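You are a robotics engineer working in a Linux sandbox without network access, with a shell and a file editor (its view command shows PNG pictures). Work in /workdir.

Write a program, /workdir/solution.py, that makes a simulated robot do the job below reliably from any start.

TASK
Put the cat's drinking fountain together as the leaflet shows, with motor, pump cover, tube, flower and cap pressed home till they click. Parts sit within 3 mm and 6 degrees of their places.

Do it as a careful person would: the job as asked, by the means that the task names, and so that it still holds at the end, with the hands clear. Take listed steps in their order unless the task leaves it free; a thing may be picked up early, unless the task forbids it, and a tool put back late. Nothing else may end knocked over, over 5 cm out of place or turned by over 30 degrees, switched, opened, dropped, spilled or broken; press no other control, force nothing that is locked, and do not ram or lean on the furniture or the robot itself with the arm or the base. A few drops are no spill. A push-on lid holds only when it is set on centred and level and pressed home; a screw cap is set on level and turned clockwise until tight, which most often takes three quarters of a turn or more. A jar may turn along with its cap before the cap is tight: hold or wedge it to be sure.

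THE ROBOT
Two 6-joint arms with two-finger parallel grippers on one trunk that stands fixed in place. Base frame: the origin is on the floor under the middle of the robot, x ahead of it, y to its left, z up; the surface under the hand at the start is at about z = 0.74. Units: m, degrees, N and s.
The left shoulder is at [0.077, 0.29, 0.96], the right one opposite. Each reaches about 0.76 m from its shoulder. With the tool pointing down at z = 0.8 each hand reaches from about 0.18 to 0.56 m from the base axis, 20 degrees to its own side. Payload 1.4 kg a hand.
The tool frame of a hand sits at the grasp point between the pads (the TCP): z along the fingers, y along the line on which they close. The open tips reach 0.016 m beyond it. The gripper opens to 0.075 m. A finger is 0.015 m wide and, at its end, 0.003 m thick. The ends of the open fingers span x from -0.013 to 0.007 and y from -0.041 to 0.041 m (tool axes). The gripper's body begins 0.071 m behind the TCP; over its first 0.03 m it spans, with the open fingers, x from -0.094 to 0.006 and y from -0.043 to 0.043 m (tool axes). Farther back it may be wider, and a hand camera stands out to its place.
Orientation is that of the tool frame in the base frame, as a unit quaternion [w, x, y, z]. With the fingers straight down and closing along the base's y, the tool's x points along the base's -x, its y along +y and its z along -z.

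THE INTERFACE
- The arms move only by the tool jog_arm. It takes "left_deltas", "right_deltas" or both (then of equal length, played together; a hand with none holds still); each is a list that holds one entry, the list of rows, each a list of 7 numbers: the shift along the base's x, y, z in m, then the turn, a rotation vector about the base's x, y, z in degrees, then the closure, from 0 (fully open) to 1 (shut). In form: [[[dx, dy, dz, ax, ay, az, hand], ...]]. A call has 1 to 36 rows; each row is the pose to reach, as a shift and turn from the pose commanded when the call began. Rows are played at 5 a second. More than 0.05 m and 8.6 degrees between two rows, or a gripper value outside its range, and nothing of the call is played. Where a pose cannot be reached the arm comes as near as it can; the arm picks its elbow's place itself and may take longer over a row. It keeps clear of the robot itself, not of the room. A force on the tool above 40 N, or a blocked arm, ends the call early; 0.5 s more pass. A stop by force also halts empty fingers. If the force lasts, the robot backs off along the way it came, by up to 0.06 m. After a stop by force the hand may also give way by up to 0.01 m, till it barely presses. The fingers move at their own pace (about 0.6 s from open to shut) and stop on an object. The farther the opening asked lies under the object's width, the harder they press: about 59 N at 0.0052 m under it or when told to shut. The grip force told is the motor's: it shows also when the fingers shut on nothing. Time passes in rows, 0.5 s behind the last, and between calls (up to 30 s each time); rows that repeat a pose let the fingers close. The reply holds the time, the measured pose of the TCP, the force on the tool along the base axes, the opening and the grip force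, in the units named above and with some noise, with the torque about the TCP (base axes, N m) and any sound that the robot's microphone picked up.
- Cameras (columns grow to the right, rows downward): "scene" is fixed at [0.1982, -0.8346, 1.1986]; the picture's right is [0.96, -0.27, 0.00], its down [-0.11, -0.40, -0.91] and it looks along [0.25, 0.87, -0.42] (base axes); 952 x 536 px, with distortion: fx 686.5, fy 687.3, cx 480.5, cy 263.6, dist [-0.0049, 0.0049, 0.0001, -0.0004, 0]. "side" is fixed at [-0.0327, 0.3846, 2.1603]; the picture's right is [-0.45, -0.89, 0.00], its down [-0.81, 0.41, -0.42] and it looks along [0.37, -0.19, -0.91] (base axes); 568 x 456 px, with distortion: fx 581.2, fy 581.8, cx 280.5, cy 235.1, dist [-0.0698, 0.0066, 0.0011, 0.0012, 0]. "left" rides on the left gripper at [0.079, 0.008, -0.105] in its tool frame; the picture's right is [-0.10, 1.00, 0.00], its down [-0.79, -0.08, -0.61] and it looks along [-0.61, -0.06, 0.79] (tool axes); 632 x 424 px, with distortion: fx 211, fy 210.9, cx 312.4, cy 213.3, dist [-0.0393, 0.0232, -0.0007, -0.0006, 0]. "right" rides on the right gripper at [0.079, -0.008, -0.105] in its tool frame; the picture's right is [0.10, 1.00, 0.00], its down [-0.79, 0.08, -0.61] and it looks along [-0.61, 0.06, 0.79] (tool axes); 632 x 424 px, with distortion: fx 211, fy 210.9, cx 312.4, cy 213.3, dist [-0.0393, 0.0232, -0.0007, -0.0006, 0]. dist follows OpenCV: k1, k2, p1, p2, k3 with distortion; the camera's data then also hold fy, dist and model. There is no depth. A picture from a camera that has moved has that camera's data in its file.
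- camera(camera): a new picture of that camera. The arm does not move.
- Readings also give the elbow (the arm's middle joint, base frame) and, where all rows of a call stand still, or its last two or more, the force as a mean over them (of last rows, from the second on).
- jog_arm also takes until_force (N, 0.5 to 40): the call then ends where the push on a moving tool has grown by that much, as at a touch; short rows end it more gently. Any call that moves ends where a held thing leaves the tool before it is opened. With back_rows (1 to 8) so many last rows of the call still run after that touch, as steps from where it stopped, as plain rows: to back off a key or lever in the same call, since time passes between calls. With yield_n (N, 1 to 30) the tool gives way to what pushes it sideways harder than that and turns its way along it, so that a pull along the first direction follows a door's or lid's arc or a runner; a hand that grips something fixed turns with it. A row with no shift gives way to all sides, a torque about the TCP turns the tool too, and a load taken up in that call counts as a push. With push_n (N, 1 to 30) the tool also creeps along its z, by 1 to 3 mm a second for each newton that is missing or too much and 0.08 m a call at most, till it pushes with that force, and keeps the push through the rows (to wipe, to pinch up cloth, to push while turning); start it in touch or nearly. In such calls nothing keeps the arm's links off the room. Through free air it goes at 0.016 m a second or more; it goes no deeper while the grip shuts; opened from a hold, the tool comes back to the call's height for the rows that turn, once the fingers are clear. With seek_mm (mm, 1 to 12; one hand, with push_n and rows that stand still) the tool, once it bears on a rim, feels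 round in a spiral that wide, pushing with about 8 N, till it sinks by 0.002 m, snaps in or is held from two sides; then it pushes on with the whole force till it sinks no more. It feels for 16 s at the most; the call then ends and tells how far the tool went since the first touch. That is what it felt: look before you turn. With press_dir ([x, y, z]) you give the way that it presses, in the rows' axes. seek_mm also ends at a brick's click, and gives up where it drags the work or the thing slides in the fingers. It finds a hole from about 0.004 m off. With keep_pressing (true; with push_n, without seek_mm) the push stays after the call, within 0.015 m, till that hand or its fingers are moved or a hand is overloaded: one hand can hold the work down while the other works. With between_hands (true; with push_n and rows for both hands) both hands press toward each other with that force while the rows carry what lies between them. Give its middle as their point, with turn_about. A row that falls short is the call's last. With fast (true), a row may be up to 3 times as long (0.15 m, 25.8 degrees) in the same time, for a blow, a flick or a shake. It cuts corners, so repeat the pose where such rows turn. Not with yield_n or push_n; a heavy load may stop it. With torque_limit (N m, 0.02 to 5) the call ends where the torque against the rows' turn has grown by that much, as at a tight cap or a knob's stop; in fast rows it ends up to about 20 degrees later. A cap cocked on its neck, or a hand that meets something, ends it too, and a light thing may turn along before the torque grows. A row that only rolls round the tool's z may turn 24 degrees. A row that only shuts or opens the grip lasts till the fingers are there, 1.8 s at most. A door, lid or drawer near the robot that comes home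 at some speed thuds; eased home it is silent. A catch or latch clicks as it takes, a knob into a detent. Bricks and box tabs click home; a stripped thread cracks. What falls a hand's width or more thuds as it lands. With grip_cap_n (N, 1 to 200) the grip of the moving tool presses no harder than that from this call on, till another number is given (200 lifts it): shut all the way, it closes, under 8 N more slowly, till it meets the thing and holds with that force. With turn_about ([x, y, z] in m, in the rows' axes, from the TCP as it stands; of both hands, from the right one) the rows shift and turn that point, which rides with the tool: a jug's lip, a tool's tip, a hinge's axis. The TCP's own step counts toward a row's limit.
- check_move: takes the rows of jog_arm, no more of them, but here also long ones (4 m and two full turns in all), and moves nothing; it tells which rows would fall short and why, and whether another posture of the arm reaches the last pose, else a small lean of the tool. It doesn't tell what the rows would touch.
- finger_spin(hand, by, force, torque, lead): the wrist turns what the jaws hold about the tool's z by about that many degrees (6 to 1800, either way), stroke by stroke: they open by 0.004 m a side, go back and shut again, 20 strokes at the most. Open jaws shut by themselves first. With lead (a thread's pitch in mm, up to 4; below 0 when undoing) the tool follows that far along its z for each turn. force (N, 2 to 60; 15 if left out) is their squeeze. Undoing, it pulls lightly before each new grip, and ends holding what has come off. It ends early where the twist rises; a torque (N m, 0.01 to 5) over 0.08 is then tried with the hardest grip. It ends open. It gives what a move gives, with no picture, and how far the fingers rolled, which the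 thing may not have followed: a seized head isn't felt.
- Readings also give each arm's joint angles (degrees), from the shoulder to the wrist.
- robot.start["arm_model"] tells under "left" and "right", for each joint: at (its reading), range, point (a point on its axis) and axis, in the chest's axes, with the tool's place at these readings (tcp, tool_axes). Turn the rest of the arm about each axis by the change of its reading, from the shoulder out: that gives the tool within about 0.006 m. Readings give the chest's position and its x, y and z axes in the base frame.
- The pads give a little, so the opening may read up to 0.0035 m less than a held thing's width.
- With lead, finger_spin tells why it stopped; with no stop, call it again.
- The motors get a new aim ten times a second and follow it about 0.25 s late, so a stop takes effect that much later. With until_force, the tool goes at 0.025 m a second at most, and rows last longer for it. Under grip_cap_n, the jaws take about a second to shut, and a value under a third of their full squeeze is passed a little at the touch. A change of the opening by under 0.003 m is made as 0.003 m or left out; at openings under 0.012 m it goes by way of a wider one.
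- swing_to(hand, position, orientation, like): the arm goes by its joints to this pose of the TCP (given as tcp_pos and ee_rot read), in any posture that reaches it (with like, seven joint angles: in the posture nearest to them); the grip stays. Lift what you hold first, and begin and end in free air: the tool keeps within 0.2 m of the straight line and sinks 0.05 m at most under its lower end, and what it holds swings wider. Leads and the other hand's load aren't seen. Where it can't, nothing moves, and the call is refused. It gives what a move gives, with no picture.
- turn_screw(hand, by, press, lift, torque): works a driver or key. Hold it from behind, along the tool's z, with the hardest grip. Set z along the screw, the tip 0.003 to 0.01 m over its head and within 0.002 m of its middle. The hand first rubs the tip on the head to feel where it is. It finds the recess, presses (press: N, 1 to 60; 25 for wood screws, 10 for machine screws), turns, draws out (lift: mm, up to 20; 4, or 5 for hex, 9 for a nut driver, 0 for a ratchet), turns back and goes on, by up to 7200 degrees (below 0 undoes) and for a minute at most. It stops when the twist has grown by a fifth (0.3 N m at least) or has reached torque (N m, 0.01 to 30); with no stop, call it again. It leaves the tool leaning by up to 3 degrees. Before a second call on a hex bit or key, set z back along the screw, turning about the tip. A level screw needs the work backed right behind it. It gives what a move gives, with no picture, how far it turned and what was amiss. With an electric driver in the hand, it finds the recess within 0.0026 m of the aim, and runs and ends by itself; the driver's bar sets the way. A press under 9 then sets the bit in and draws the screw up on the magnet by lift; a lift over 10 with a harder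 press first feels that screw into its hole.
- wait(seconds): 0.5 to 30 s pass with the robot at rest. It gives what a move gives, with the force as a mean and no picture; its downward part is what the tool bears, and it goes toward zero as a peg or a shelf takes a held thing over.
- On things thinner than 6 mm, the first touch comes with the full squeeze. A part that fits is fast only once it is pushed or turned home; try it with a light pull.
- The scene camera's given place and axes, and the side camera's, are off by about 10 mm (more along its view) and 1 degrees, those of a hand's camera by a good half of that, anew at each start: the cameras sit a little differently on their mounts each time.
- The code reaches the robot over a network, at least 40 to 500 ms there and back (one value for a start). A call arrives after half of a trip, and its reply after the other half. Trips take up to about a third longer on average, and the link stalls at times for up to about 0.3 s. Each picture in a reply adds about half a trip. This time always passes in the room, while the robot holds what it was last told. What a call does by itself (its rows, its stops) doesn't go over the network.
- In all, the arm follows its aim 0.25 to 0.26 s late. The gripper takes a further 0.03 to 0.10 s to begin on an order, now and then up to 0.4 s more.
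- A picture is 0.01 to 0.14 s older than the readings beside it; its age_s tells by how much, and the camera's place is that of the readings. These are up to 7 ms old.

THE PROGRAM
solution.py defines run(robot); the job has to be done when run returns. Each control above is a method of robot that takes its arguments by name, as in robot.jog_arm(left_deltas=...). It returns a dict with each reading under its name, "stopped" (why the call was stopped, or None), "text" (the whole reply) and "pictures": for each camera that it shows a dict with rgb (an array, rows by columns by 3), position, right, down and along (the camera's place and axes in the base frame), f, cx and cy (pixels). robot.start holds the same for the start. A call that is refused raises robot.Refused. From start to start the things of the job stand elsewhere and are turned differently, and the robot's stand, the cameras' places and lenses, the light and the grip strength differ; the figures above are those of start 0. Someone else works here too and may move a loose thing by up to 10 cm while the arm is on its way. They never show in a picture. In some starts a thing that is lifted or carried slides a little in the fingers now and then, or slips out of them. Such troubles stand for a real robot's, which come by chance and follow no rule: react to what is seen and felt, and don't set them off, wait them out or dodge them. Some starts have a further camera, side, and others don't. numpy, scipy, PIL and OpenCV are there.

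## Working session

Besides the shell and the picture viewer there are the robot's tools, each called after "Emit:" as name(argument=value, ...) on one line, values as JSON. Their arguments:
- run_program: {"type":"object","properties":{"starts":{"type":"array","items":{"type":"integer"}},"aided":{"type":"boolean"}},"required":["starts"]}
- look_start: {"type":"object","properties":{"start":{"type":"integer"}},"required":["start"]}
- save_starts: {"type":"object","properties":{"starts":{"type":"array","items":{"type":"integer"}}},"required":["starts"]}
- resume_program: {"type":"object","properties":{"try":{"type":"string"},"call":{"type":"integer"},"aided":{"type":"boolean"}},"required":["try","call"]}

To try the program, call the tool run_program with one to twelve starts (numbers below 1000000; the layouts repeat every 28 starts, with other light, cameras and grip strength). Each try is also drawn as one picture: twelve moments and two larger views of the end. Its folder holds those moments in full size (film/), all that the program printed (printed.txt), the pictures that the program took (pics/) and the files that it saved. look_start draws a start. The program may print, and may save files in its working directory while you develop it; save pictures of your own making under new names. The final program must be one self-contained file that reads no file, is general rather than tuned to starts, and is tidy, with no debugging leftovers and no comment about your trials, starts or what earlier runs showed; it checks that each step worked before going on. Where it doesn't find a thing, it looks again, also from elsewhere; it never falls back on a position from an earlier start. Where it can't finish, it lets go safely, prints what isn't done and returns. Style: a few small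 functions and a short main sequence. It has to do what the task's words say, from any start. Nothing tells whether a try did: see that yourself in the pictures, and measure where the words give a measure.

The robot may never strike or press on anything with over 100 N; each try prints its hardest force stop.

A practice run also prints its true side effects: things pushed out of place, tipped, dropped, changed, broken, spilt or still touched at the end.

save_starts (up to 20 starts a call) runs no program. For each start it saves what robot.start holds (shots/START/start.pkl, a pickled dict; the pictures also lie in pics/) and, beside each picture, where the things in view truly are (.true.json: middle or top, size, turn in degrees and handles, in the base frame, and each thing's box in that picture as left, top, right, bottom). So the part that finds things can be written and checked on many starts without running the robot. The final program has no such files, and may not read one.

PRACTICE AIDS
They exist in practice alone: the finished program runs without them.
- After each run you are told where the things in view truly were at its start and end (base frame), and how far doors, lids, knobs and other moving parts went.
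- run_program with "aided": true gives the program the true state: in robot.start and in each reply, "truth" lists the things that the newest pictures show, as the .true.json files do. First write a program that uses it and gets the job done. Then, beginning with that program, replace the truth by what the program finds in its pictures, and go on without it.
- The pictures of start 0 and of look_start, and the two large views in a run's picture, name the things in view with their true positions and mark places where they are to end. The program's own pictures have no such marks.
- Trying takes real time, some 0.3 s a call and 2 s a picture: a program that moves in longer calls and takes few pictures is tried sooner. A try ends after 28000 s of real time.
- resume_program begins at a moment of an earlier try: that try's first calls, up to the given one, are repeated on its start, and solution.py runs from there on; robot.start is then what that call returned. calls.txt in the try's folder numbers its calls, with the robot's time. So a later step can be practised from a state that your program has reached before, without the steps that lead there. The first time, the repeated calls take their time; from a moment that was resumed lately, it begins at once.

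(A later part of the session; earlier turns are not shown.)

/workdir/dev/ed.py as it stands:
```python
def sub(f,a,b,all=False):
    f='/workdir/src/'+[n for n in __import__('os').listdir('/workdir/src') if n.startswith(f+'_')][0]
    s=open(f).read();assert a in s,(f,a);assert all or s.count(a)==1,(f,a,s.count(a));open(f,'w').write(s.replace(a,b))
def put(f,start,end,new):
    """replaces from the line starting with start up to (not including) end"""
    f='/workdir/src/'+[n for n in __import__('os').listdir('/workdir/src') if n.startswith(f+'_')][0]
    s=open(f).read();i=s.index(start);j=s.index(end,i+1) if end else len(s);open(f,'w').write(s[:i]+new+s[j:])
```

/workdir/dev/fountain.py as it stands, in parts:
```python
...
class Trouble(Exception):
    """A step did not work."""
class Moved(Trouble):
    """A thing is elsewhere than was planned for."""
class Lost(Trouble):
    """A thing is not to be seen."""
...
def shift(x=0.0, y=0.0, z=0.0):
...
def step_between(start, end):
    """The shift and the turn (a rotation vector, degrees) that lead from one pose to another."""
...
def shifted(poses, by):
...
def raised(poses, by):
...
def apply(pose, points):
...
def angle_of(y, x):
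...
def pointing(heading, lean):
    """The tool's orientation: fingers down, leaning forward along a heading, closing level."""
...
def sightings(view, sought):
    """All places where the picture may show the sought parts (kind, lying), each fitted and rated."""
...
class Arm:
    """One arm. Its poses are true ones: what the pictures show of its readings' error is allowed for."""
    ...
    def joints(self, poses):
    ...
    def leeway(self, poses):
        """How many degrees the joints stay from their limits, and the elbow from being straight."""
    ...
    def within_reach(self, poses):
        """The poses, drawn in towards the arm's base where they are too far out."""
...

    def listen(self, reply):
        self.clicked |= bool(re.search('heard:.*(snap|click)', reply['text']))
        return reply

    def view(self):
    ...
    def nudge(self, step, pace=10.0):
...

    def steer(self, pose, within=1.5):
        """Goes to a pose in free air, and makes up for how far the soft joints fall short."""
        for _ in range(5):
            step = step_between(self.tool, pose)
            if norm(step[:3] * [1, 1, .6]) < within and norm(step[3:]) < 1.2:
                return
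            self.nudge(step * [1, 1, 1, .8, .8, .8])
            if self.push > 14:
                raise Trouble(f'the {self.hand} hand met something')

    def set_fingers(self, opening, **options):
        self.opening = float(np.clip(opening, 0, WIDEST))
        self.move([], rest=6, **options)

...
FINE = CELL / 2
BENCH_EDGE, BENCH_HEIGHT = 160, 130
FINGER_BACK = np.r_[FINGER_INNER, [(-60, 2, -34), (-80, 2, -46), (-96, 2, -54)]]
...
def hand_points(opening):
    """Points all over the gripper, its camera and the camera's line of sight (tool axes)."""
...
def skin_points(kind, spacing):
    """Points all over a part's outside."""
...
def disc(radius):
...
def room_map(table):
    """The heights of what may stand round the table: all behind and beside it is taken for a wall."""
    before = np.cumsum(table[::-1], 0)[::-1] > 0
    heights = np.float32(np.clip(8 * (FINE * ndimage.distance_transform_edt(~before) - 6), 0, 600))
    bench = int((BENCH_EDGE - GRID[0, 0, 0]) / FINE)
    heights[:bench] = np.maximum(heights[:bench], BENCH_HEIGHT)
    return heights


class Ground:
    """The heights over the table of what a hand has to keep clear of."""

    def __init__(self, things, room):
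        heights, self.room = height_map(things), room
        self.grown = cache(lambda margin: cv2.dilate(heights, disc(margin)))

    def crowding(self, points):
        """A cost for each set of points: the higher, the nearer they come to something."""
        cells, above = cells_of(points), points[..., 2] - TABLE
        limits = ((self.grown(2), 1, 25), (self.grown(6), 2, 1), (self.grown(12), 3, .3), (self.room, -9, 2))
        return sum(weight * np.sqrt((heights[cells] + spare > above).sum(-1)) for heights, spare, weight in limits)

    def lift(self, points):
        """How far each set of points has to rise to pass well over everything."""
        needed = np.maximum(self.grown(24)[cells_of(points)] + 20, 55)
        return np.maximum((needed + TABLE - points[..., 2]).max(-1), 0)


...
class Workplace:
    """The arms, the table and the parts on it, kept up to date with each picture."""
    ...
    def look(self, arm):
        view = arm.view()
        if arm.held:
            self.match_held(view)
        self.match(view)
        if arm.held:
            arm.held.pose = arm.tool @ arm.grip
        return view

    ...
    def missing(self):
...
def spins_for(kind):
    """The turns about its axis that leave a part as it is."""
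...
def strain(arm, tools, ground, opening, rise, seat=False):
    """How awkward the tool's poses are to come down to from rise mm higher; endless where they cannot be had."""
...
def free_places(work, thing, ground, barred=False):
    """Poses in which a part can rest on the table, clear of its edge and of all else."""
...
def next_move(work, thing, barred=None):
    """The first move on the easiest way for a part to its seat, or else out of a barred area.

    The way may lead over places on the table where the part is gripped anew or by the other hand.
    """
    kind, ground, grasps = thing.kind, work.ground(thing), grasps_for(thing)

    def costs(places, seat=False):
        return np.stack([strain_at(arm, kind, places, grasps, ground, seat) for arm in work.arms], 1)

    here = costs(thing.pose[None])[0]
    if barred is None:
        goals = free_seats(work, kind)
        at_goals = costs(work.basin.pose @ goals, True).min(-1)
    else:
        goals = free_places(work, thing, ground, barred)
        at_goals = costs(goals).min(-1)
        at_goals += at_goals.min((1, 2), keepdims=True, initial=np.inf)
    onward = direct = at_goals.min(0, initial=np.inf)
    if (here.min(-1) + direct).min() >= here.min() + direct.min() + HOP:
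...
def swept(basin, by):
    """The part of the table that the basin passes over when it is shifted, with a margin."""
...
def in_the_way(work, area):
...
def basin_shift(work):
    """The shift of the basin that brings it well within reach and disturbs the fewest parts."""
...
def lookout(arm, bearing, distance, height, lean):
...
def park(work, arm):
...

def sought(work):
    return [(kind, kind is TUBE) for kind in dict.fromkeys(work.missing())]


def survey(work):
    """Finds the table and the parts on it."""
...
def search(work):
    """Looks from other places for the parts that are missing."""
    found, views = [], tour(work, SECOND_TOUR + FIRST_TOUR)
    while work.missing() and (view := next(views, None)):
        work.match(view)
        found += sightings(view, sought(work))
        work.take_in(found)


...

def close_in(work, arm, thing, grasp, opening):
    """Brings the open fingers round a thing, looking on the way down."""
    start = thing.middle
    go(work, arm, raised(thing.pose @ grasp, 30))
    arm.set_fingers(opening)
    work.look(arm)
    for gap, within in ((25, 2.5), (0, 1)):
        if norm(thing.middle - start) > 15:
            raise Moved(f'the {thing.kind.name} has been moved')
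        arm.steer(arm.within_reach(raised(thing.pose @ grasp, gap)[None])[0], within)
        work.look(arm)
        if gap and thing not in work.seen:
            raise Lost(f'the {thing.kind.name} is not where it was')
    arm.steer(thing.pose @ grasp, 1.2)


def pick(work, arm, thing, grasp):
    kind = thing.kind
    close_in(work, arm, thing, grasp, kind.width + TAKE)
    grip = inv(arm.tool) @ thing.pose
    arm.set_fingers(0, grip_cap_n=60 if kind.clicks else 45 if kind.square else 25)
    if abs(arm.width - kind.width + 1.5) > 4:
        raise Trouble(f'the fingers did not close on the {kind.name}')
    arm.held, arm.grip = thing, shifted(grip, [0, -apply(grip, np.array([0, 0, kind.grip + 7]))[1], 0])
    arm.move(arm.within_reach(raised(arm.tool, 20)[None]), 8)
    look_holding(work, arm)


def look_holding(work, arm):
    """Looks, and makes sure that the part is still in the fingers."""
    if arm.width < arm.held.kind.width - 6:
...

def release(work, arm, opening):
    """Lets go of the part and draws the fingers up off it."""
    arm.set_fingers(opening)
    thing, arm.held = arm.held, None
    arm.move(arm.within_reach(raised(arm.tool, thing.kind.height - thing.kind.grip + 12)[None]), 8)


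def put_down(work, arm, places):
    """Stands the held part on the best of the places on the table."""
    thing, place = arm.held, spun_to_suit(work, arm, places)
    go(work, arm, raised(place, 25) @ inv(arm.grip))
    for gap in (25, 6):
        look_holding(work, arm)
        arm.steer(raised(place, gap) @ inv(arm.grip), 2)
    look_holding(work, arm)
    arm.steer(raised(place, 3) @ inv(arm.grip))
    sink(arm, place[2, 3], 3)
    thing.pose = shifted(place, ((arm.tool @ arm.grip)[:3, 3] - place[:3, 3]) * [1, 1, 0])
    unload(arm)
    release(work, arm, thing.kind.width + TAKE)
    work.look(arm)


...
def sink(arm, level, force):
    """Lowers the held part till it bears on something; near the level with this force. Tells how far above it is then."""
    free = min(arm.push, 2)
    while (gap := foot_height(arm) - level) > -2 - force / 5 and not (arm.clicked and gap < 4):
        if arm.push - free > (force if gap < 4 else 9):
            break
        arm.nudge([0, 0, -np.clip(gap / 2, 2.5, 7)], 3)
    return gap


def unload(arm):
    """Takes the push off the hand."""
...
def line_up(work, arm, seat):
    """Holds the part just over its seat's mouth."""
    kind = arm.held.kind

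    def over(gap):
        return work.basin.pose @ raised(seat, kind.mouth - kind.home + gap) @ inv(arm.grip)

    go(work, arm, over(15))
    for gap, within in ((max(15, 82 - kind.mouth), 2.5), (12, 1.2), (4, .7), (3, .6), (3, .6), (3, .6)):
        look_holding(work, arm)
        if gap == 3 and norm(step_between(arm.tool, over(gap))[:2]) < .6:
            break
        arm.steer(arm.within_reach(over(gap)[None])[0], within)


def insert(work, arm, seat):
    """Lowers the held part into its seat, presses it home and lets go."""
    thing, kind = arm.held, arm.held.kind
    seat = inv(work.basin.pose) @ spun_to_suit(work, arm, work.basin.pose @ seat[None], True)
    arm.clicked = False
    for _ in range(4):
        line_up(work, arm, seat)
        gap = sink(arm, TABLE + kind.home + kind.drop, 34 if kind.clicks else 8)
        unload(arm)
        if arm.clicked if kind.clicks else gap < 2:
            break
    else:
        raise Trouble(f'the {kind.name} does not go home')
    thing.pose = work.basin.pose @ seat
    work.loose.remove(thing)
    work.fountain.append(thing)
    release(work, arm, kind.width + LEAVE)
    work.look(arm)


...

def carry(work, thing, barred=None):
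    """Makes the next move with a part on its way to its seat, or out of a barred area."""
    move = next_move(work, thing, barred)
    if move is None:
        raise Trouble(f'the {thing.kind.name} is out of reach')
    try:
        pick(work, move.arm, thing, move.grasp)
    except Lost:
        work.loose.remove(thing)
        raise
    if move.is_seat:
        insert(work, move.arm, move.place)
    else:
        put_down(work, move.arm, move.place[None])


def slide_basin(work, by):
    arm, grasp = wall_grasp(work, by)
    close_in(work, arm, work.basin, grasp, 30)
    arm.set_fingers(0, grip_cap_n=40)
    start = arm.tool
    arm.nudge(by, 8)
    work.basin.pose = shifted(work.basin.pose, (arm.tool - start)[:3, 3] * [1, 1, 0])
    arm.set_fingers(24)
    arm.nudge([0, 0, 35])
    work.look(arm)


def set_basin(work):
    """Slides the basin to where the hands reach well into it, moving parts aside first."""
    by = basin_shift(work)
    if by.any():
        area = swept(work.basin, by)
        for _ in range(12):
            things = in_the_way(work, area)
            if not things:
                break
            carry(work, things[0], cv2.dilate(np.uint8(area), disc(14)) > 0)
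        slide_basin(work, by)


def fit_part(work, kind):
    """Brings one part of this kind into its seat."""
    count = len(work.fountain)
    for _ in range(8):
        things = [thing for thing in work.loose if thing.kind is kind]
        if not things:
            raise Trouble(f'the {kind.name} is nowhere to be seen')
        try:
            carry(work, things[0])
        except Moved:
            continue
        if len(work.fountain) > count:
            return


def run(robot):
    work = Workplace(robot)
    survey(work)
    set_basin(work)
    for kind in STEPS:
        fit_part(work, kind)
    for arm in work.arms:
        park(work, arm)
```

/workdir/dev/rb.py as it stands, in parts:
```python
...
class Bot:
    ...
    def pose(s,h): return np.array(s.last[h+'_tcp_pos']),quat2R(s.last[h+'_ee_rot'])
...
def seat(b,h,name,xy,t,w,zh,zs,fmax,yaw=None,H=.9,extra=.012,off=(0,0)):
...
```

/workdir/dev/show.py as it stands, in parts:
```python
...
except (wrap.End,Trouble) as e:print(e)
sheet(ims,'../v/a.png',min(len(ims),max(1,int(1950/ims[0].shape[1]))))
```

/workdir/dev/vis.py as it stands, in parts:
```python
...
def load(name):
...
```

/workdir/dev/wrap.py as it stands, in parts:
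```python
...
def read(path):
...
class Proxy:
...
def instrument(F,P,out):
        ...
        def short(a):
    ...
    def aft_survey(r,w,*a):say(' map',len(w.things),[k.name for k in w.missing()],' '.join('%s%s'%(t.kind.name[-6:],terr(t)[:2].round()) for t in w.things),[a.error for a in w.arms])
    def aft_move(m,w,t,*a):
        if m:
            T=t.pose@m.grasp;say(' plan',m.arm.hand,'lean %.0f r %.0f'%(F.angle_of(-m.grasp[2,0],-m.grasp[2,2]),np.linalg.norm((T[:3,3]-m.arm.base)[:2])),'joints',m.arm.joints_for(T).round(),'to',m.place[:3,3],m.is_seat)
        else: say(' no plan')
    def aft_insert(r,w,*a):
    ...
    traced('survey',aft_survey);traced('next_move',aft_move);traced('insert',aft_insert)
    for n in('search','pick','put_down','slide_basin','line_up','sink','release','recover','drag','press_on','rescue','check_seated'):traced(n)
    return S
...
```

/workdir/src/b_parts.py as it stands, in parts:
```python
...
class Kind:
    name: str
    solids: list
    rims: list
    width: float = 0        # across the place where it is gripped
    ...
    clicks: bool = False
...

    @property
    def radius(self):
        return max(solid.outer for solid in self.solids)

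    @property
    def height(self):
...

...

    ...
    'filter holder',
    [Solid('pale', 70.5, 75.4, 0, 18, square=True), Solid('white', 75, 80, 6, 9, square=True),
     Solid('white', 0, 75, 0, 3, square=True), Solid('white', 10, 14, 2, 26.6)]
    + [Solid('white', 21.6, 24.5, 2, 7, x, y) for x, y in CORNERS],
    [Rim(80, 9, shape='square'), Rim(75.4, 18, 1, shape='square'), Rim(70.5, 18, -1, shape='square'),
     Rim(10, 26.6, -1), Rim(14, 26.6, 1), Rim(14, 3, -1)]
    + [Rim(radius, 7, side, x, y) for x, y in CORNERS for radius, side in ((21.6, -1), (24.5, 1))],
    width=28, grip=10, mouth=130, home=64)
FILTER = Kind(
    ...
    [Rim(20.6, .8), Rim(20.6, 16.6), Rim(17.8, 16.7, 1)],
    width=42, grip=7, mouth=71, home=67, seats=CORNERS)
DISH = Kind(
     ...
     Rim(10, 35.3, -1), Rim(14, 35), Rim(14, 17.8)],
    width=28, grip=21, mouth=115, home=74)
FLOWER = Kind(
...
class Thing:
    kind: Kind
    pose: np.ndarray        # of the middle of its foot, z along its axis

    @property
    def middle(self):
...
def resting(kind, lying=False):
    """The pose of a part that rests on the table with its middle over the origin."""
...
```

```bash
cd /workdir; cp solution.py dev/stub.py; cat > solution.py <<'E'
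import sys
sys.path.insert(0,'/workdir/dev')
import numpy as np,re
import fountain as F
def run(robot):
    arm=F.Arm(robot,'right');first=True
    for z,lean in((780,0),(780,30),(900,10)):
      for r in (200,260,320,400,480,560):
        out=[]
        for b in range(35,90,5):
            T=F.lookout(arm,-b,r,z,lean)
            if arm.leeway(T)<0: out.append('%d:-'%b);continue
            d=F.step_between(arm.sent,T)/[1000,1000,1000,1,1,1]
            t=robot.check_move(right_deltas=[[[*d.tolist(),0]]])['text']
            out.append('%d:%s'%(b,'B' if 'body' in t else 'o' if 'short' not in t and 'reach' not in t else '?'))
            if first or (out[-1][-1]=='B' and r==400 and z==900 and b==70): print(t[:300]);first=False
        print(z,lean,r,*out)
E
cd dev; python -c "import lab"
```

```text
(no output)
```

Emit:
run_program(starts=[12], aided=true)

```text
start 12: the program ran to its end; ended at 20 s after 176 calls; force stops 0; side effects: none; picture: runs/013_start12/film.png
truly, at the start (base frame, m): fountain basin middle [0.397, 0.048, 0.775], turned -79.0 degrees; pump rotor middle [0.449, 0.496, 0.754], turned -90.0 degrees; pump sleeve middle [0.249, 0.098, 0.756], turned -136.0 degrees; level float middle [0.527, 0.111, 0.749], turned -162.0 degrees; mineral cartridge middle [0.267, -0.354, 0.761], turned -42.0 degrees; filter holder middle [0.451, 0.317, 0.753], turned -90.0 degrees; carbon filter middle [0.393, -0.095, 0.748], turned -80.0 degrees; carbon filter middle [0.281, -0.084, 0.748], turned 177.0 degrees; carbon filter middle [0.491, -0.098, 0.748], turned -85.0 degrees; carbon filter middle [0.479, 0.193, 0.748], turned -79.0 degrees; drinking dish middle [0.433, -0.227, 0.757], turned -87.0 degrees; pump motor middle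 [0.398, 0.186, 0.755], turned 95.0 degrees; pump cover middle [0.311, 0.204, 0.757], turned 132.0 degrees; riser tube middle [0.305, 0.34, 0.752], turned -122.0 degrees; flower spout middle [0.384, -0.403, 0.753], turned 122.0 degrees; bubbler cap middle [0.64, -0.223, 0.748], turned -168.0 degrees
truly, at the end (base frame, m): fountain basin middle [0.397, 0.048, 0.775], turned -79.0 degrees; pump rotor middle [0.449, 0.496, 0.754], turned -90.0 degrees; pump sleeve middle [0.249, 0.098, 0.756], turned -136.0 degrees; level float middle [0.527, 0.111, 0.749], turned -162.0 degrees; mineral cartridge middle [0.267, -0.354, 0.761], turned -42.0 degrees; filter holder middle [0.451, 0.317, 0.753], turned -90.0 degrees; carbon filter middle [0.393, -0.095, 0.748], turned -80.0 degrees; carbon filter middle [0.281, -0.084, 0.748], turned 177.0 degrees; carbon filter middle [0.491, -0.098, 0.748], turned -85.0 degrees; carbon filter middle [0.479, 0.193, 0.748], turned -79.0 degrees; drinking dish middle [0.433, -0.227, 0.757], turned -87.0 degrees; pump motor middle [0.398, 0.186, 0.755], turned 95.0 degrees; pump cover middle [0.311, 0.204, 0.757], turned 132.0 degrees; riser tube middle [0.305, 0.34, 0.752], turned -122.0 degrees; flower spout middle [0.384, -0.403, 0.753], turned 122.0 degrees; bubbler cap middle [0.64, -0.223, 0.748], turned -168.0 degrees
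every row is in reach
780 0 200 35:? 40:? 45:B 50:B 55:B 60:B 65:B 70:B 75:B 80:B 85:B
780 0 260 35:? 40:? 45:? 50:? 55:B 60:B 65:B 70:B 75:B 80:B 85:B
780 0 320 35:? 40:? 45:? 50:? 55:? 60:B 65:? 70:? 75:? 80:? 85:?
780 0 400 35:? 40:? 45:? 50:? 55:? 60:? 65:? 70:? 75:? 80:? 85:?
780 0 480 35:? 40:? 45:? 50:? 55:? 60:? 65:? 70:? 75:? 80:? 85:?
780 0 560 35:- 40:- 45:- 50:- 55:- 60:- 65:- 70:- 75:- 80:- 85:-
780 30 200 35:B 40:B 45:B 50:B 55:B 60:B 65:B 70:B 75:B 80:B 85:B
780 30 260 35:B 40:B 45:B 50:B 55:B 60:B 65:B 70:B 75:B 80:B 85:B
780 30 320 35:? 40:? 45:? 50:? 55:B 60:B 65:B 70:B 75:B 80:B 85:B
780 30 400 35:? 40:? 45:? 50:? 55:? 60:? 65:? 70:? 75:? 80:? 85:?
780 30 480 35:? 40:? 45:? 50:? 55:? 60:? 65:? 70:? 75:? 80:? 85:?
780 30 560 35:? 40:? 45:? 50:? 55:? 60:? 65:? 70:? 75:? 80:? 85:?
900 10 200 35:? 40:? 45:? 50:? 55:? 60:? 65:? 70:? 75:? 80:? 85:?
900 10 260 35:? 40:? 45:? 50:? 55:? 60:? 65:? 70:? 75:? 80:? 85:?
900 10 320 35:? 40:? 45:? 50:? 55:? 60:? 65:? 70:? 75:? 80:? 85:?
900 10 400 35:? 40:? 45:? 50:? 55:? 60:? 65:? 70:? 75:? 80:? 85:?
900 10 480 35:? 40:? 45:? 50:? 55:? 60:? 65:? 70:? 75:? 80:? 85:?
900 10 560 35:- 40:- 45:- 50:- 55:- 60:- 65:- 70:- 75:- 80:- 85:-
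```

```bash
cd /workdir; grep -n -B6 -A3 "robot's body" runs/012_start12/trace.txt | sed 's/  */ /g'| cut -c1-260 | head -30; grep ' plan' runs/012_start12/trace.txt | tail -3
```

```text
220-#187 jog r travel [249. 93.9 832.3] lag [ 0.7 -1.2 0.5] F 0.2 w 75.0 
221-#188 jog r set_fingers [248.6 92.9 831. ] lag [ 0.3 -2.2 -0.9] F 0.0 w 72.0 
222-#189 follow tube [303. 339.7 751.7] -> [301.5 343.4 751.6] true off [ 3.5 -3.4 0.4]
223-#189 look r corr [ 2.3 -3.4 -3.8 -0.3 -0.3 -0.1] basi 27/100
224-#190 jog r steer [248.6 97.9 800.6] lag [ 1.3 -1.4 0.7] F 1.1 w 72.0 
225-#191 look r corr [ 1.3 -0.8 0.1 -0.1 -0.2 -0.1] basi 25/96 hold 110/69
226:#192 jog r steer [249.5 97.5 794.7] lag [0. 0. 0.] F 2.1 w 72.0 right hand out of reach, approached as far as the arm can: row 1 (row 1: the arm would meet the robot's body; short by 0.004 m and 0.0 degrees)
227:#193 jog r steer [249.5 97.5 794.8] lag [0. 0. 0.] F 1.0 w 72.0 right hand out of reach, approached as far as the arm can: row 1 (row 1: the arm would meet the robot's body; short by 0.007 m and 0.0 degrees)
228:#194 jog r steer [249.5 97.5 794.8] lag [0. 0. 0.] F 0.8 w 72.0 right hand out of reach, approached as far as the arm can: row 1 (row 1: the arm would meet the robot's body; short by 0.006 m and 0.0 degrees)
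229:#195 jog r steer [249.4 97.5 794.7] lag [0. 0. 0.] F 0.8 w 72.0 right hand out of reach, approached as far as the arm can: row 1 (row 1: the arm would meet the robot's body; short by 0.007 m and 0.0 degrees)
230:#196 jog r steer [249.4 97.4 794.7] lag [0. 0. 0.] F 0.6 w 72.0 right hand out of reach, approached as far as the arm can: row 1 (row 1: the arm would meet the robot's body; short by 0.007 m and 0.0 degrees)
231-#197 look r corr [ 0.2 -0.5 0.3 0. -0.2 -0.1] basi 25/100 hold 83/66
232:#198 jog r steer [249.6 96.9 794.9] lag [0. 0. 0.] F 0.7 w 72.0 right hand out of reach, approached as far as the arm can: row 1 (row 1: the arm would meet the robot's body; short by 0.007 m and 0.0 degrees)
233:#199 jog r steer [249.5 96.9 794.9] lag [0. 0. 0.] F 0.7 w 72.0 right hand out of reach, approached as far as the arm can: row 1 (row 1: the arm would meet the robot's body; short by 0.007 m and 0.0 degrees)
234:#200 jog r steer [249.5 96.9 794.9] lag [0. 0. 0.] F 0.5 w 72.0 right hand out of reach, approached as far as the arm can: row 1 (row 1: the arm would meet the robot's body; short by 0.007 m and 0.0 degrees)
235:#201 jog r steer [249.5 96.9 794.8] lag [0. 0. 0.] F 0.8 w 72.0 right hand out of reach, approached as far as the arm can: row 1 (row 1: the arm would meet the robot's body; short by 0.007 m and 0.0 degrees)
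236:#202 jog r steer [249.5 96.8 794.8] lag [0. 0. 0.] F 0.4 w 72.0 right hand out of reach, approached as far as the arm can: row 1 (row 1: the arm would meet the robot's body; short by 0.007 m and 0.0 degrees)
237-#203 jog r set_fingers [248.7 96.8 794.1] lag [-0.8 0. -0.7] F 0.1 w 0.0 
238-#203 TROUBLE Trouble the fingers did not close on the sleeve
239-Traceback (most recent call last):
#77  plan left lean 10 r 433 joints [-28.  45.  88.  34.  90.   5.] to [ 0.   0.  20.5] True
#152  plan left lean 10 r 264 joints [ 22.  18. 138.  10.  89.  -4.] to [ 0.  0. 32.] True
#184  plan right lean 15 r 438 joints [ 65.  46.  88.  40.  75. -70.] to [ 0.   0.  14.8] True
```

```bash
cd /workdir; cat > solution.py <<'E'
import sys
sys.path.insert(0,'/workdir/dev')
import numpy as np,re,pickle
import fountain as F
def run(robot):
    rng=np.random.default_rng(1);out=[]
    for hand in('left','right'):
      arm=F.Arm(robot,hand);n=0
      while n<600:
        p=np.array([rng.uniform(170,340),rng.uniform(-560,560),rng.uniform(745,900)])
        b=F.angle_of(p[1]-arm.base[1],p[0]-arm.base[0])
        T=F.shift(*p)@F.pointing(b+rng.uniform(-100,100),rng.uniform(-25,45))
        if arm.leeway(T)<0: continue
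        if F.apply(T,F.hand_points(75.))[:,0].min()>215:continue
        n+=1
        rows=[[*(F.step_between(arm.sent,U)/[1000,1000,1000,1,1,1]).tolist(),0] for U in (F.shifted(T,[40,0,100]),T)]
        try:t=robot.check_move(**{hand+'_deltas':[rows]})['text']
        except robot.Refused as e:t='refused '+str(e)
        out.append((hand,T,t))
    pickle.dump(out,open('body.pkl','wb'))
E
```

```text
(no output)
```

Emit:
run_program(starts=[12])

```text
start 12: the program ran to its end; ended at 136 s after 1200 calls; force stops 0; side effects: none; picture: runs/014_start12/film.png
truly, at the start (base frame, m): fountain basin middle [0.397, 0.048, 0.775], turned -79.0 degrees; pump rotor middle [0.449, 0.496, 0.754], turned -90.0 degrees; pump sleeve middle [0.249, 0.098, 0.756], turned -136.0 degrees; level float middle [0.527, 0.111, 0.749], turned -162.0 degrees; mineral cartridge middle [0.267, -0.354, 0.761], turned -42.0 degrees; filter holder middle [0.451, 0.317, 0.753], turned -90.0 degrees; carbon filter middle [0.393, -0.095, 0.748], turned -80.0 degrees; carbon filter middle [0.281, -0.084, 0.748], turned 177.0 degrees; carbon filter middle [0.491, -0.098, 0.748], turned -85.0 degrees; carbon filter middle [0.479, 0.193, 0.748], turned -79.0 degrees; drinking dish middle [0.433, -0.227, 0.757], turned -87.0 degrees; pump motor middle [0.398, 0.186, 0.755], turned 95.0 degrees; pump cover middle [0.311, 0.204, 0.757], turned 132.0 degrees; riser tube middle [0.305, 0.34, 0.752], turned -122.0 degrees; flower spout middle [0.384, -0.403, 0.753], turned 122.0 degrees; bubbler cap middle [0.64, -0.223, 0.748], turned -168.0 degrees
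truly, at the end (base frame, m): fountain basin middle [0.397, 0.048, 0.775], turned -79.0 degrees; pump rotor middle [0.449, 0.496, 0.754], turned -90.0 degrees; pump sleeve middle [0.249, 0.098, 0.756], turned -136.0 degrees; level float middle [0.527, 0.111, 0.749], turned -162.0 degrees; mineral cartridge middle [0.267, -0.354, 0.761], turned -42.0 degrees; filter holder middle [0.451, 0.317, 0.753], turned -90.0 degrees; carbon filter middle [0.393, -0.095, 0.748], turned -80.0 degrees; carbon filter middle [0.281, -0.084, 0.748], turned 177.0 degrees; carbon filter middle [0.491, -0.098, 0.748], turned -85.0 degrees; carbon filter middle [0.479, 0.193, 0.748], turned -79.0 degrees; drinking dish middle [0.433, -0.227, 0.757], turned -87.0 degrees; pump motor middle [0.398, 0.186, 0.755], turned 95.0 degrees; pump cover middle [0.311, 0.204, 0.757], turned 132.0 degrees; riser tube middle [0.305, 0.34, 0.752], turned -122.0 degrees; flower spout middle [0.384, -0.403, 0.753], turned 122.0 degrees; bubbler cap middle [0.64, -0.223, 0.748], turned -168.0 degrees
```

```bash
cd /workdir/dev; cat > t13.py <<'E'
from lab import *
import re,collections
import matplotlib; matplotlib.use('Agg')
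E
cat > t13.py <<'E'
from lab import *
import re,collections
L=pickle.load(open('../runs/014_start12/body.pkl','rb'))
print(collections.Counter(re.sub(r'[\d.]+','#',t)[:230] for _,_,t in L).most_common(7))
y=np.array([bool(re.search(r"row 2[^;]*body",t)) for _,_,t in L]);ok=np.array(['every row' in t for _,_,t in L])
T=np.array([e[1] for e in L]);print(y.sum(),ok.sum())
im=np.full((500,1200,3),255,np.uint8)
cam=apply(T,np.array([[88,0,-120.]]))[:,0]
for c,b,o in zip(cam,y,ok):
    col=(0,0,255) if b else (0,160,0) if o else (200,200,200)
    cv2.circle(im,(int(600-c[1]),int(480-c[0]*.7)),3,col,-1)
    if abs(c[1])<600:cv2.circle(im,(int(100+c[0]*2.5),int(220-(c[2]-820))),2,col,-1)
cv2.imwrite('../v/a.png',im)
P=apply(T,hand_points(75.))
for name,pts in (('all',P),('cam',cam[:,None])):
  best=[]
  for X in range(60,240,10):
    for Y in (80,100,120,150,200,300,400,700):
      for Z in range(820,1100,20):
        pr=((pts[...,0]<X)&(abs(pts[...,1])<Y)&(pts[...,2]<Z)).any(1)
        best.append((5*(y&~pr).sum()+(ok&pr).sum(),(y&~pr).sum(),(ok&pr).sum(),X,Y,Z))
  print(name,[tuple(map(int,b)) for b in sorted(best)[:3]])
E
python t13.py
```

```text
[('every row is in reach', 616), ('left hand would fall short: row #, # (row #: the arm would meet the other arm; short by # m and # degrees; no clear posture reaches the last pose from here)', 66), ('right hand would fall short: row #, # (row #: the arm would meet the other arm; short by # m and # degrees; no clear posture reaches the last pose from here)', 66), ("left hand would fall short: row # (row #: the arm would meet the robot's body; short by # m and # degrees; no clear posture reaches the last pose from here)", 57), ('right hand would fall short: row #, # (row #: the arm would meet the other arm; short by # m and # degrees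; no clear posture reaches the last pose from here; it does with the tool turned by [#, #, #] degrees about the base axes)', 42), ("right hand would fall short: row # (row #: the arm would meet the robot's body; short by # m and # degrees; no clear posture reaches the last pose from here)", 37), ('right hand would fall short: row #, # (row #: the arm would meet the other arm; short by # m and # degrees; no clear posture reaches the last pose from here; it does with the tool turned by [#, -#, #] degrees about the base axes)', 33)]
199 616
all [(169, 27, 34, 170, 400, 860), (180, 20, 80, 170, 400, 880), (183, 12, 123, 170, 400, 900)]
cam [(507, 62, 197, 220, 400, 960), (511, 42, 301, 220, 700, 960), (511, 58, 221, 230, 400, 960)]
```

View /workdir/v/a.png

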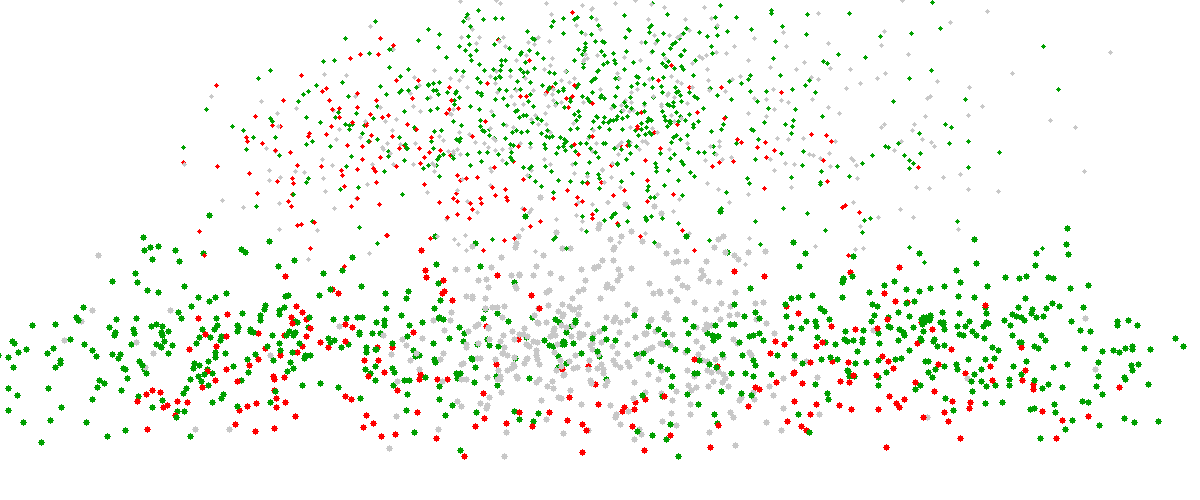

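```bash
cd /workdir/dev; cat > t13.py <<'E'
from lab import *
import re,collections
L=pickle.load(open('../runs/014_start12/body.pkl','rb'))
y=np.array([bool(re.search(r"row 2[^;]*body",t)) for _,_,t in L]);ok=np.array(['every row' in t for _,_,t in L])
T=np.array([e[1] for e in L]);H=hand_points(75.);P=apply(T,H)
class R:start=pickle.load(open('../shots/0/start.pkl','rb'))
arms={h:Arm(R,h) for h in('left','right')}
def dist(P,X,Y,Z):
    d=np.stack([P[...,0]-X,abs(P[...,1])-Y,P[...,2]-Z],-1);return (norm(np.maximum(d,0),axis=-1)+np.minimum(d.max(-1),0))
best=[]
for X in range(120,200,10):
  for Y in (300,330,360,400):
    for Z in range(820,900,10):
      d=dist(P,X,Y,Z).min(1)
      for m in range(0,60,5):best.append((int(8*(y&(d>m)).sum()+(ok&(d<=m)).sum()),int((y&(d>m)).sum()),int((ok&(d<=m)).sum()),X,Y,Z,m))
print(sorted(best)[:4]);b=sorted(best)[0]
D=dist(P,*b[3:6]);d=D.min(1)
for i in np.where(y&(d>b[6]))[0]:print(L[i][0][0],T[i,:3,3],arms[L[i][0]].joints(T[i]).round(),'%.0f'%d[i],H[D[i].argmin()],re.findall(r'short by ([\d.]+)',L[i][2])[-1])
E
python t13.py
```

```text
[(161, 8, 97, 130, 400, 870, 35), (163, 9, 91, 120, 400, 860, 45), (170, 11, 82, 130, 400, 850, 40), (173, 7, 117, 120, 400, 860, 50)]
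l [208.4 364.1 840.5] [-24.  -6. 144.  41.  90.   2.] 50 [  5.9  53.3 -31.9] 0.018
l [197.6 219.7 873. ] [ 31. -27. 149.  44.  97.  27.] 50 [ 27.5   0.  -47.7] 0.021
l [241.9 269.1 886. ] [  6. -41. 156.  34.  83. -11.] 48 [ 103.6    0.  -104.4] 0.051
r [ 239.9 -184.7  757.4] [ 24.  14. 148.  20.  65. -95.] 41 [-96.   43.5 -54. ] 0.015
r [ 220.8 -345.1  866.7] [-16. -24. 149.  40.  93.  13.] 59 [  5.9 -53.3 -31.9] 0.042
r [242.3 -65.7 758.9] [ 54.  25. 129.  20.  80. -62.] 37 [-96.   43.5 -54. ] 0.03
r [ 197.1 -318.4  890.4] [ -7. -35. 148.  52.  97.  27.] 42 [  6.  -41.8  16. ] 0.022
r [ 236.5 -394.1  754.9] [-29.  11. 153.  13. 103.  75.] 53 [  5.9 -59.8 -47.7] 0.006
```

```bash
cd /workdir/dev; grep -n "PICK" ../runs/012_start19/trace.txt | head -3; tail -32 ../runs/012_start19/trace.txt | grep '^#' | sed 's/  */ /g'|cut -c1-200|tail -12; python - <<'E'
import wrap
L=[(n,k,o) for n,k,o in wrap.read('../runs/012_start19/log.pkl')][-4:]
for n,k,o in L: print(n,[l for l in o['text'].split('\n') if not l.startswith(('chest','right_j','left_j'))][-14:] if n!='camera' else [t for t in o['truth'] if 'motor' in t['name']])
E
```

```text
32:#26 PICK  left motor[433.2 245.5 754.9] [-1.8  0.5 28.8]
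#29 jog l set_fingers [431.5 245.9 811.1] lag [ 0.2 -0. -0.7] F 0.0 w 56.0 
#30 look l corr [-0.7 0.1 2.2 0. -0.2 0.1] basi 382/80 filt 8/50
#31 jog l steer [431.1 245.9 794.6] lag [-0.5 0.7 0.1] F 0.6 w 56.0 
#32 look l corr [-0.1 -0. 0.1 0.1 -0.2 0. ] basi 271/76
#33 jog l steer [433.5 244.4 768.8] lag [ 1.1 -0.2 0.5] F 0.7 w 56.0 
#34 jog l steer [431.9 245.8 768.4] lag [1.3 0.5 0.3] F 0.7 w 56.0 
#35 look l corr [-0.3 -0.4 0.4 0. -0.1 -0.1] basi 107/80
#36 jog l set_fingers [431.2 244.7 768.7] lag [ 0.8 -0.3 0.1] F 0.2 w 38.6 
#37 jog l pick [430.4 245.4 788.5] lag [-0.8 0.7 -0.3] F -1.2 w 30.8 relerr [ 2.5 -3. -17.4] foot 19.4/2 tilt 0.2/0
#37 TROUBLE Trouble the motor slipped out
jog_arm ['left_mean force: [-1.58, 0.39, 0.66]', 'left_wrist_torque: [0.02, -0.01, 0.01]', 'left_width: 0.056', 'left_grip_force: 0.0', 'left_elbow: [0.227, 0.2729, 1.1781]', 'right_tcp_pos: [0.3101, -0.4148, 0.9668]', 'right_ee_rot: [0.017, 0.229, 0.973, 0.009]', 'right_ft_force: [1.3, 0.2, -0.9]', 'right_mean force: [0.16, 0.1, 0.36]', 'right_wrist_torque: [-0.01, -0.04, 0.03]', 'right_width: 0.075', 'right_grip_force: 0.1', 'right_elbow: [0.114, -0.3258, 1.2209]', "left joints allow a turn about the tool's z of: [110.0, -130.0]"]
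camera [{'name': 'pump motor', 'centre': [0.434, 0.244, 0.755], 'size': [0.04, 0.04, 0.03], 'yaw': -6.0, 'tilt': 0, 'foot_top_z': [0.74, 0.77]}]
jog_arm ['left_mean force: [0.36, 0.09, 0.25]', 'left_wrist_torque: [-0.01, -0.03, -0.01]', 'left_width: 0.0386', 'left_grip_force: 60.2', 'left_elbow: [0.228, 0.272, 1.1771]', 'right_tcp_pos: [0.3101, -0.4149, 0.9668]', 'right_ee_rot: [0.018, 0.229, 0.973, 0.01]', 'right_ft_force: [0.7, 0.2, -0.4]', 'right_mean force: [-0.03, -0.32, -0.06]', 'right_wrist_torque: [-0.03, 0.01, -0.01]', 'right_width: 0.075', 'right_grip_force: 0.1', 'right_elbow: [0.114, -0.3258, 1.2209]', "left joints allow a turn about the tool's z of: [110.0, -130.0]"]
jog_arm ['left_mean force: [0.54, 0.03, -1.24]', 'left_wrist_torque: [-0.04, 0.0, -0.02]', 'left_width: 0.0308', 'left_grip_force: 57.6', 'left_elbow: [0.217, 0.2738, 1.184]', 'right_tcp_pos: [0.3102, -0.4148, 0.9668]', 'right_ee_rot: [0.018, 0.229, 0.973, 0.01]', 'right_ft_force: [0.7, 0.4, -1.0]', 'right_mean force: [0.11, 0.17, 0.02]', 'right_wrist_torque: [0.01, -0.01, -0.01]', 'right_width: 0.075', 'right_grip_force: 0.1', 'right_elbow: [0.114, -0.3258, 1.2209]', "left joints allow a turn about the tool's z of: [110.0, -130.0]"]
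```

```bash
cd /workdir/dev; cat > e1.py <<'E'
from ed import *
sub('b',"mouth=130, home=64)","mouth=130, home=59)")
sub('b',"mouth=71, home=67,","mouth=66.5, home=62,")
sub('b',"mouth=115, home=74)","mouth=125, home=70)")
sub('b',"Solid('white', 75, 80, 6, 9, square=True)","Solid('white', 75, 80, 10.5, 13, square=True)")
sub('b',"[Rim(80, 9, shape='square'), Rim(75.4","[Rim(80, 12, shape='square'), Rim(75.4")
sub('b',"""    pose: np.ndarray        # of the middle of its foot, z along its axis
""","""    pose: np.ndarray        # of the middle of its foot, z along its axis
    failed: tuple = ()      # the arms and the tool's orientations with which it could not be taken
""")
put('e',"    def steer(self","    def set_fingers",'''    def off(self, pose):
        """How far the tool is from a pose; height and turns count less."""
        return norm(step_between(self.tool, pose) * [1, 1, .4, .4, .4, .4])

    def steer(self, pose, within=1.5):
        """Goes to a pose in free air, and makes up for how far the soft joints fall short."""
        for _ in range(5):
            if self.off(pose) < within:
                return
            self.nudge(step_between(self.tool, pose) * [1, 1, 1, .8, .8, .8])
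            if self.push > 14 or norm(step_between(self.sent, self.reading)[:2]) > 11:
                raise Trouble(f'the {self.hand} hand met something')
        if self.off(pose) > within + 3:
            raise Trouble(f'the {self.hand} hand does not get there')

''')
sub('e',"""    def listen(self, reply):""","""    @property
    def holds(self):
        return self.held is not None and self.width > 3

    def listen(self, reply):""")
sub('g',"BENCH_EDGE, BENCH_HEIGHT = 160, 130","BENCH = 172, 430, 892      # how far forward, sideways and up the robot keeps its hands off its own stand")
sub('g',"""    heights = np.float32(np.clip(8 * (FINE * ndimage.distance_transform_edt(~before) - 6), 0, 600))
    bench = int((BENCH_EDGE - GRID[0, 0, 0]) / FINE)
    heights[:bench] = np.maximum(heights[:bench], BENCH_HEIGHT)
    return heights
""","""    return np.float32(np.clip(8 * (FINE * ndimage.distance_transform_edt(~before) - 6), 0, 600))
""")
sub('g',"""        return sum(weight * np.sqrt((heights[cells] + spare > above).sum(-1)) for heights, spare, weight in limits)
""","""        cost = sum(weight * np.sqrt((heights[cells] + spare > above).sum(-1)) for heights, spare, weight in limits)
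        return np.where(over_bench(points, 0).max(-1) > 0, np.inf, cost)
""")
sub('g',"""        return np.maximum((needed + TABLE - points[..., 2]).max(-1), 0)""","""        return np.maximum(needed + TABLE - points[..., 2], over_bench(points, 5)).max(-1).clip(0)""")
sub('g',"""class Ground:""","""def over_bench(points, margin):
    \"\"\"How far points have to rise to be clear of the robot's stand.\"\"\"
    near = (points[..., 0] < BENCH[0] + margin) & (abs(points[..., 1]) < BENCH[1] + margin)
    return near * (BENCH[2] + margin - points[..., 2])


class Ground:""")
sub('i',"""    here = costs(thing.pose[None])[0]
""","""    here, tools = costs(thing.pose[None])[0], thing.pose @ spins_for(kind) @ grasps[:, None]
    for arm, tool in thing.failed:
        here[work.arms.index(arm)] += 4 * (np.einsum('gsij,ij->gs', tools[..., :3, :3], tool[:3, :3]) > 2.8)
""")
put('j',"def close_in(","def pick(",'''def home_in(work, arm, goal, within, looks):
    """Steers and looks by turns, till a picture shows the tool at its goal: the joints have play."""
    for _ in range(looks):
        arm.steer(arm.within_reach(goal()[None])[0], .7 * within)
        work.look(arm)
        if arm.off(arm.within_reach(goal()[None])[0]) < within:
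            break


def close_in(work, arm, thing, grasp, opening):
    """Brings the open fingers round a thing, looking on the way down."""
    start = thing.middle

    def over(gap):
        if norm(thing.middle - start) > 15:
            raise Moved(f'the {thing.kind.name} has been moved')
        return raised(thing.pose @ grasp, gap)

    go(work, arm, over(30))
    arm.set_fingers(opening)
    work.look(arm)
    home_in(work, arm, lambda: over(25), 2.5, 4)
    if thing not in work.seen:
        raise Lost(f'the {thing.kind.name} is not where it was')
    home_in(work, arm, lambda: over(0), 1.6, 3)


''')
put('j',"def pick(","def release(",'''def pick(work, arm, thing, grasp):
    kind = thing.kind
    close_in(work, arm, thing, grasp, kind.width + TAKE)
    grip = inv(arm.tool) @ thing.pose
    arm.set_fingers(0, grip_cap_n=60 if kind.clicks else 45 if kind.square else 25)
    if abs(arm.width - kind.width + 1.5) > 4:
        arm.set_fingers(kind.width + TAKE)
        raise Trouble(f'the fingers did not close on the {kind.name}')
    arm.held, arm.grip = thing, shifted(grip, [0, -apply(grip, np.array([0, 0, kind.grip + 7]))[1], 0])
    arm.move(arm.within_reach(raised(arm.tool, 20)[None]), 8)
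    work.look(arm)


''')
sub('j',"""    for gap in (25, 6):
        look_holding(work, arm)
        arm.steer(raised(place, gap) @ inv(arm.grip), 2)
    look_holding(work, arm)
    arm.steer(raised(place, 3) @ inv(arm.grip))
""","""    work.look(arm)
    for gap in (25, 6):
        home_in(work, arm, lambda: raised(place, gap) @ inv(arm.grip), 2.5, 2)
""")
put('j',"    for gap, within in ((max(15","def insert(",'''    work.look(arm)
    home_in(work, arm, lambda: over(max(12, 82 - kind.mouth)), 2, 3)
    home_in(work, arm, lambda: over(3), .8, 8)


''')
sub('j',"34 if kind.clicks else 8)","36 if kind.clicks else 16)")
sub('j',"> -2 - force / 5 and","> -2 - force / 4 and")
sub('h',"""        view = arm.view()
        if arm.held:
""","""        view = arm.view()
        if arm.held:
            if arm.width < arm.held.kind.width - 6:
                raise Trouble(f'the {arm.held.kind.name} has slipped')
""")
put('k',"def carry(","def slide_basin",'''def carry(work, thing, barred=None):
    """Makes the next move with a part on its way to its seat, or out of a barred area."""
    move = next_move(work, thing, barred)
    if move is None:
        raise Trouble(f'the {thing.kind.name} is out of reach')
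    try:
        pick(work, move.arm, thing, move.grasp)
    except Lost:
        work.loose.remove(thing)
        raise
    except Trouble:
        thing.failed += ((move.arm, thing.pose @ move.grasp),)
        raise
    if move.is_seat:
        insert(work, move.arm, move.place)
    else:
        put_down(work, move.arm, move.place[None])


def let_go(work, arm):
    """Sets down whatever the hand still holds, however that lies in the fingers; it is then to be found anew."""
    thing = arm.held
    arm.move([], rest=5)
    if arm.holds:
        ground = work.ground(thing)
        spot = (arm.tool @ arm.grip)[:3, 3] * [1, 1, 0]
        places = free_places(work, thing, ground)
        places = np.r_[shift(*spot)[None] @ resting(thing.kind), places]
        tools = np.array([shifted(arm.tool, place[:3, 3] - (arm.tool @ arm.grip)[:3, 3]) for place in places])
        cost = strain(arm, tools, ground, WIDEST, 20) + ground.crowding(apply(raised(places, 3), skin_points(thing.kind, 10)))
        goal = tools[(cost + norm(places[:, :2, 3] - spot[:2], axis=1) / 200).argmin()]
        go(work, arm, raised(goal, 30))
        arm.steer(raised(goal, 25), 3)
        sink(arm, TABLE, 4)
        unload(arm)
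    work.loose.remove(thing)
    release(work, arm, WIDEST if not arm.holds else arm.width + TAKE)


def persist(work, step, *arguments):
    """Tries a step till it tells that it is done, freeing the hands after each mishap."""
    for _ in range(12):
        try:
            if step(work, *arguments):
                return
        except Trouble as trouble:
            print('Trying again:', trouble)
            for arm in work.arms:
                if arm.held:
                    let_go(work, arm)
    raise Trouble('too many tries')


''')
put('k',"def set_basin(",None,'''def set_basin(work):
    """Slides the basin to where the hands reach well into it, moving parts aside first."""
    search(work)
    by = basin_shift(work)
    if by.any():
        area = swept(work.basin, by)
        for _ in range(12):
            things = in_the_way(work, area)
            if not things:
                break
            carry(work, things[0], cv2.dilate(np.uint8(area), disc(14)) > 0)
        slide_basin(work, by)
    return True


def fit_part(work, kind):
    """Brings a part of this kind a move nearer to its seat. Tells whether it sits there."""
    if kind in work.missing():
        search(work)
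    things = [thing for thing in work.loose if thing.kind is kind]
    if not things:
        raise Trouble(f'the {kind.name} is nowhere to be seen')
    carry(work, things[0])
    return things[0] in work.fountain


def run(robot):
    work = Workplace(robot)
    survey(work)
    persist(work, set_basin)
    for kind in STEPS:
        persist(work, fit_part, kind)
    for arm in work.arms:
        park(work, arm)
''')
sub('j',"""    return [(kind, kind is TUBE) for kind in dict.fromkeys(work.missing())]
""","""    kinds = dict.fromkeys(work.missing())
    return [(kind, lying) for kind in kinds for lying in (False, True) if lying == (kind is TUBE) or anyhow and not kind.square]
""")
sub('j',"def sought(work):","def sought(work, anyhow=False):")
sub('j',"found += sightings(view, sought(work))","found += sightings(view, sought(work, anyhow=True))")
E
python e1.py; sed -i "s/'recover','drag'/'let_go','drag'/" wrap.py; cp stub.py ../solution.py; python t11.py 2>&1 | tail -30 | cut -c1-200
```

```text
(no output)
```

```bash
cd /workdir/dev; cat t11.py; time python t11.py 0 28 2>&1 | tail -30 | cut -c1-220
```

```text
from lab import *
import time
L=pickle.load(open('../layouts.pkl','rb')) if 0 else None
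def world(i):
    import json
    st=pickle.load(open(f'../shots/{i}/start.pkl','rb'));w=Workplace(types.SimpleNamespace(start=st));seen={}
    for f in glob.glob(f'../shots/{i}/pics/*.true.json'):
        for t in json.load(open(f))['things']: seen[t['name'],tuple(t.get('centre',()))]=t
    T=true_things(list(seen.values()));w.fountain=[t for t in T if t.kind is BASIN];w.loose=[t for t in T if t.kind is not BASIN]
    b=w.basin.middle;X,Y=np.meshgrid(np.arange(405*2//2*1+1)*2+119,np.arange(780)*2-781,indexing='ij');X=X[:len(w.table)];Y=Y[:len(w.table)]
    front=min(45*np.floor((b[0]-190-5)/45)+5,min(t.middle[0]-t.kind.radius for t in T)-8)
    w.table=(X>front)&(X<front+520)&(Y<b[1]+680)&~((abs(Y-b[1])<210)&(X>front+335));w.room=room_map(w.table)
    return w
def do(w,t,barred=None):
    o=''
    for _ in range(4):
        m=next_move(w,t,barred)
        if m is None: return o+'FAIL'
        o+='%s%.0f'%(m.arm.hand[0],angle_of(-m.grasp[2,0],-m.grasp[2,2]))
        if m.is_seat: t.pose=w.basin.pose@m.place;w.loose.remove(t);w.fountain.append(t);return o
        t.pose=m.place
        if barred is not None and t not in in_the_way(w,barred): return o
    return o+'LOOP'
if __name__=='__main__':
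  for i in map(int,sys.argv[1:]):
    w=world(i);t0=time.time();by=basin_shift(w);o=[]
    if by.any():
        area=swept(w.basin,by)
        for t in in_the_way(w,area): o.append('(%s %s)'%(t.kind.name[-4:],do(w,t,cv2.dilate(np.uint8(area),disc(14))>0)))
        try: a,g=wall_grasp(w,by)
        except Trouble: o.append('NOSLIDE')
        w.basin.pose=shifted(w.basin.pose,by)
    for k in STEPS:
        ts=[t for t in w.loose if t.kind is k]
        if ts:
            r=do(w,ts[0]);o.append(k.name[-4:]+':'+r)
            if 'FAIL' in r:w.loose.remove(ts[0])
    print(i,'%.0fs'%(time.time()-t0),by[:2],[round(norm((w.basin.middle-a.base)[:2])) for a in w.arms],' '.join(o),flush=True)
0 6s [-30. -20.] [508, 542] otor:l20 otor:l40l15 over:l15 eeve:l15 tube:l100r-45l15 idge:r15 loat:l25 lder:l15 lter:r10 lter:r25 lter:r35l10 lter:l15 dish:r25 ower:r25 cap:r25
Traceback (most recent call last):
  File "/workdir/dev/t11.py", line 26, in <module>
    w=world(i);t0=time.time();by=basin_shift(w);o=[]
  File "/workdir/dev/t11.py", line 6, in world
    st=pickle.load(open(f'../shots/{i}/start.pkl','rb'));w=Workplace(types.SimpleNamespace(start=st));seen={}
                   ~~~~^^^^^^^^^^^^^^^^^^^^^^^^^^^^^^^^
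FileNotFoundError: [Errno 2] No such file or directory: '../shots/28/start.pkl'
real	0m6.568s
user	0m5.572s
sys	0m0.996s
```

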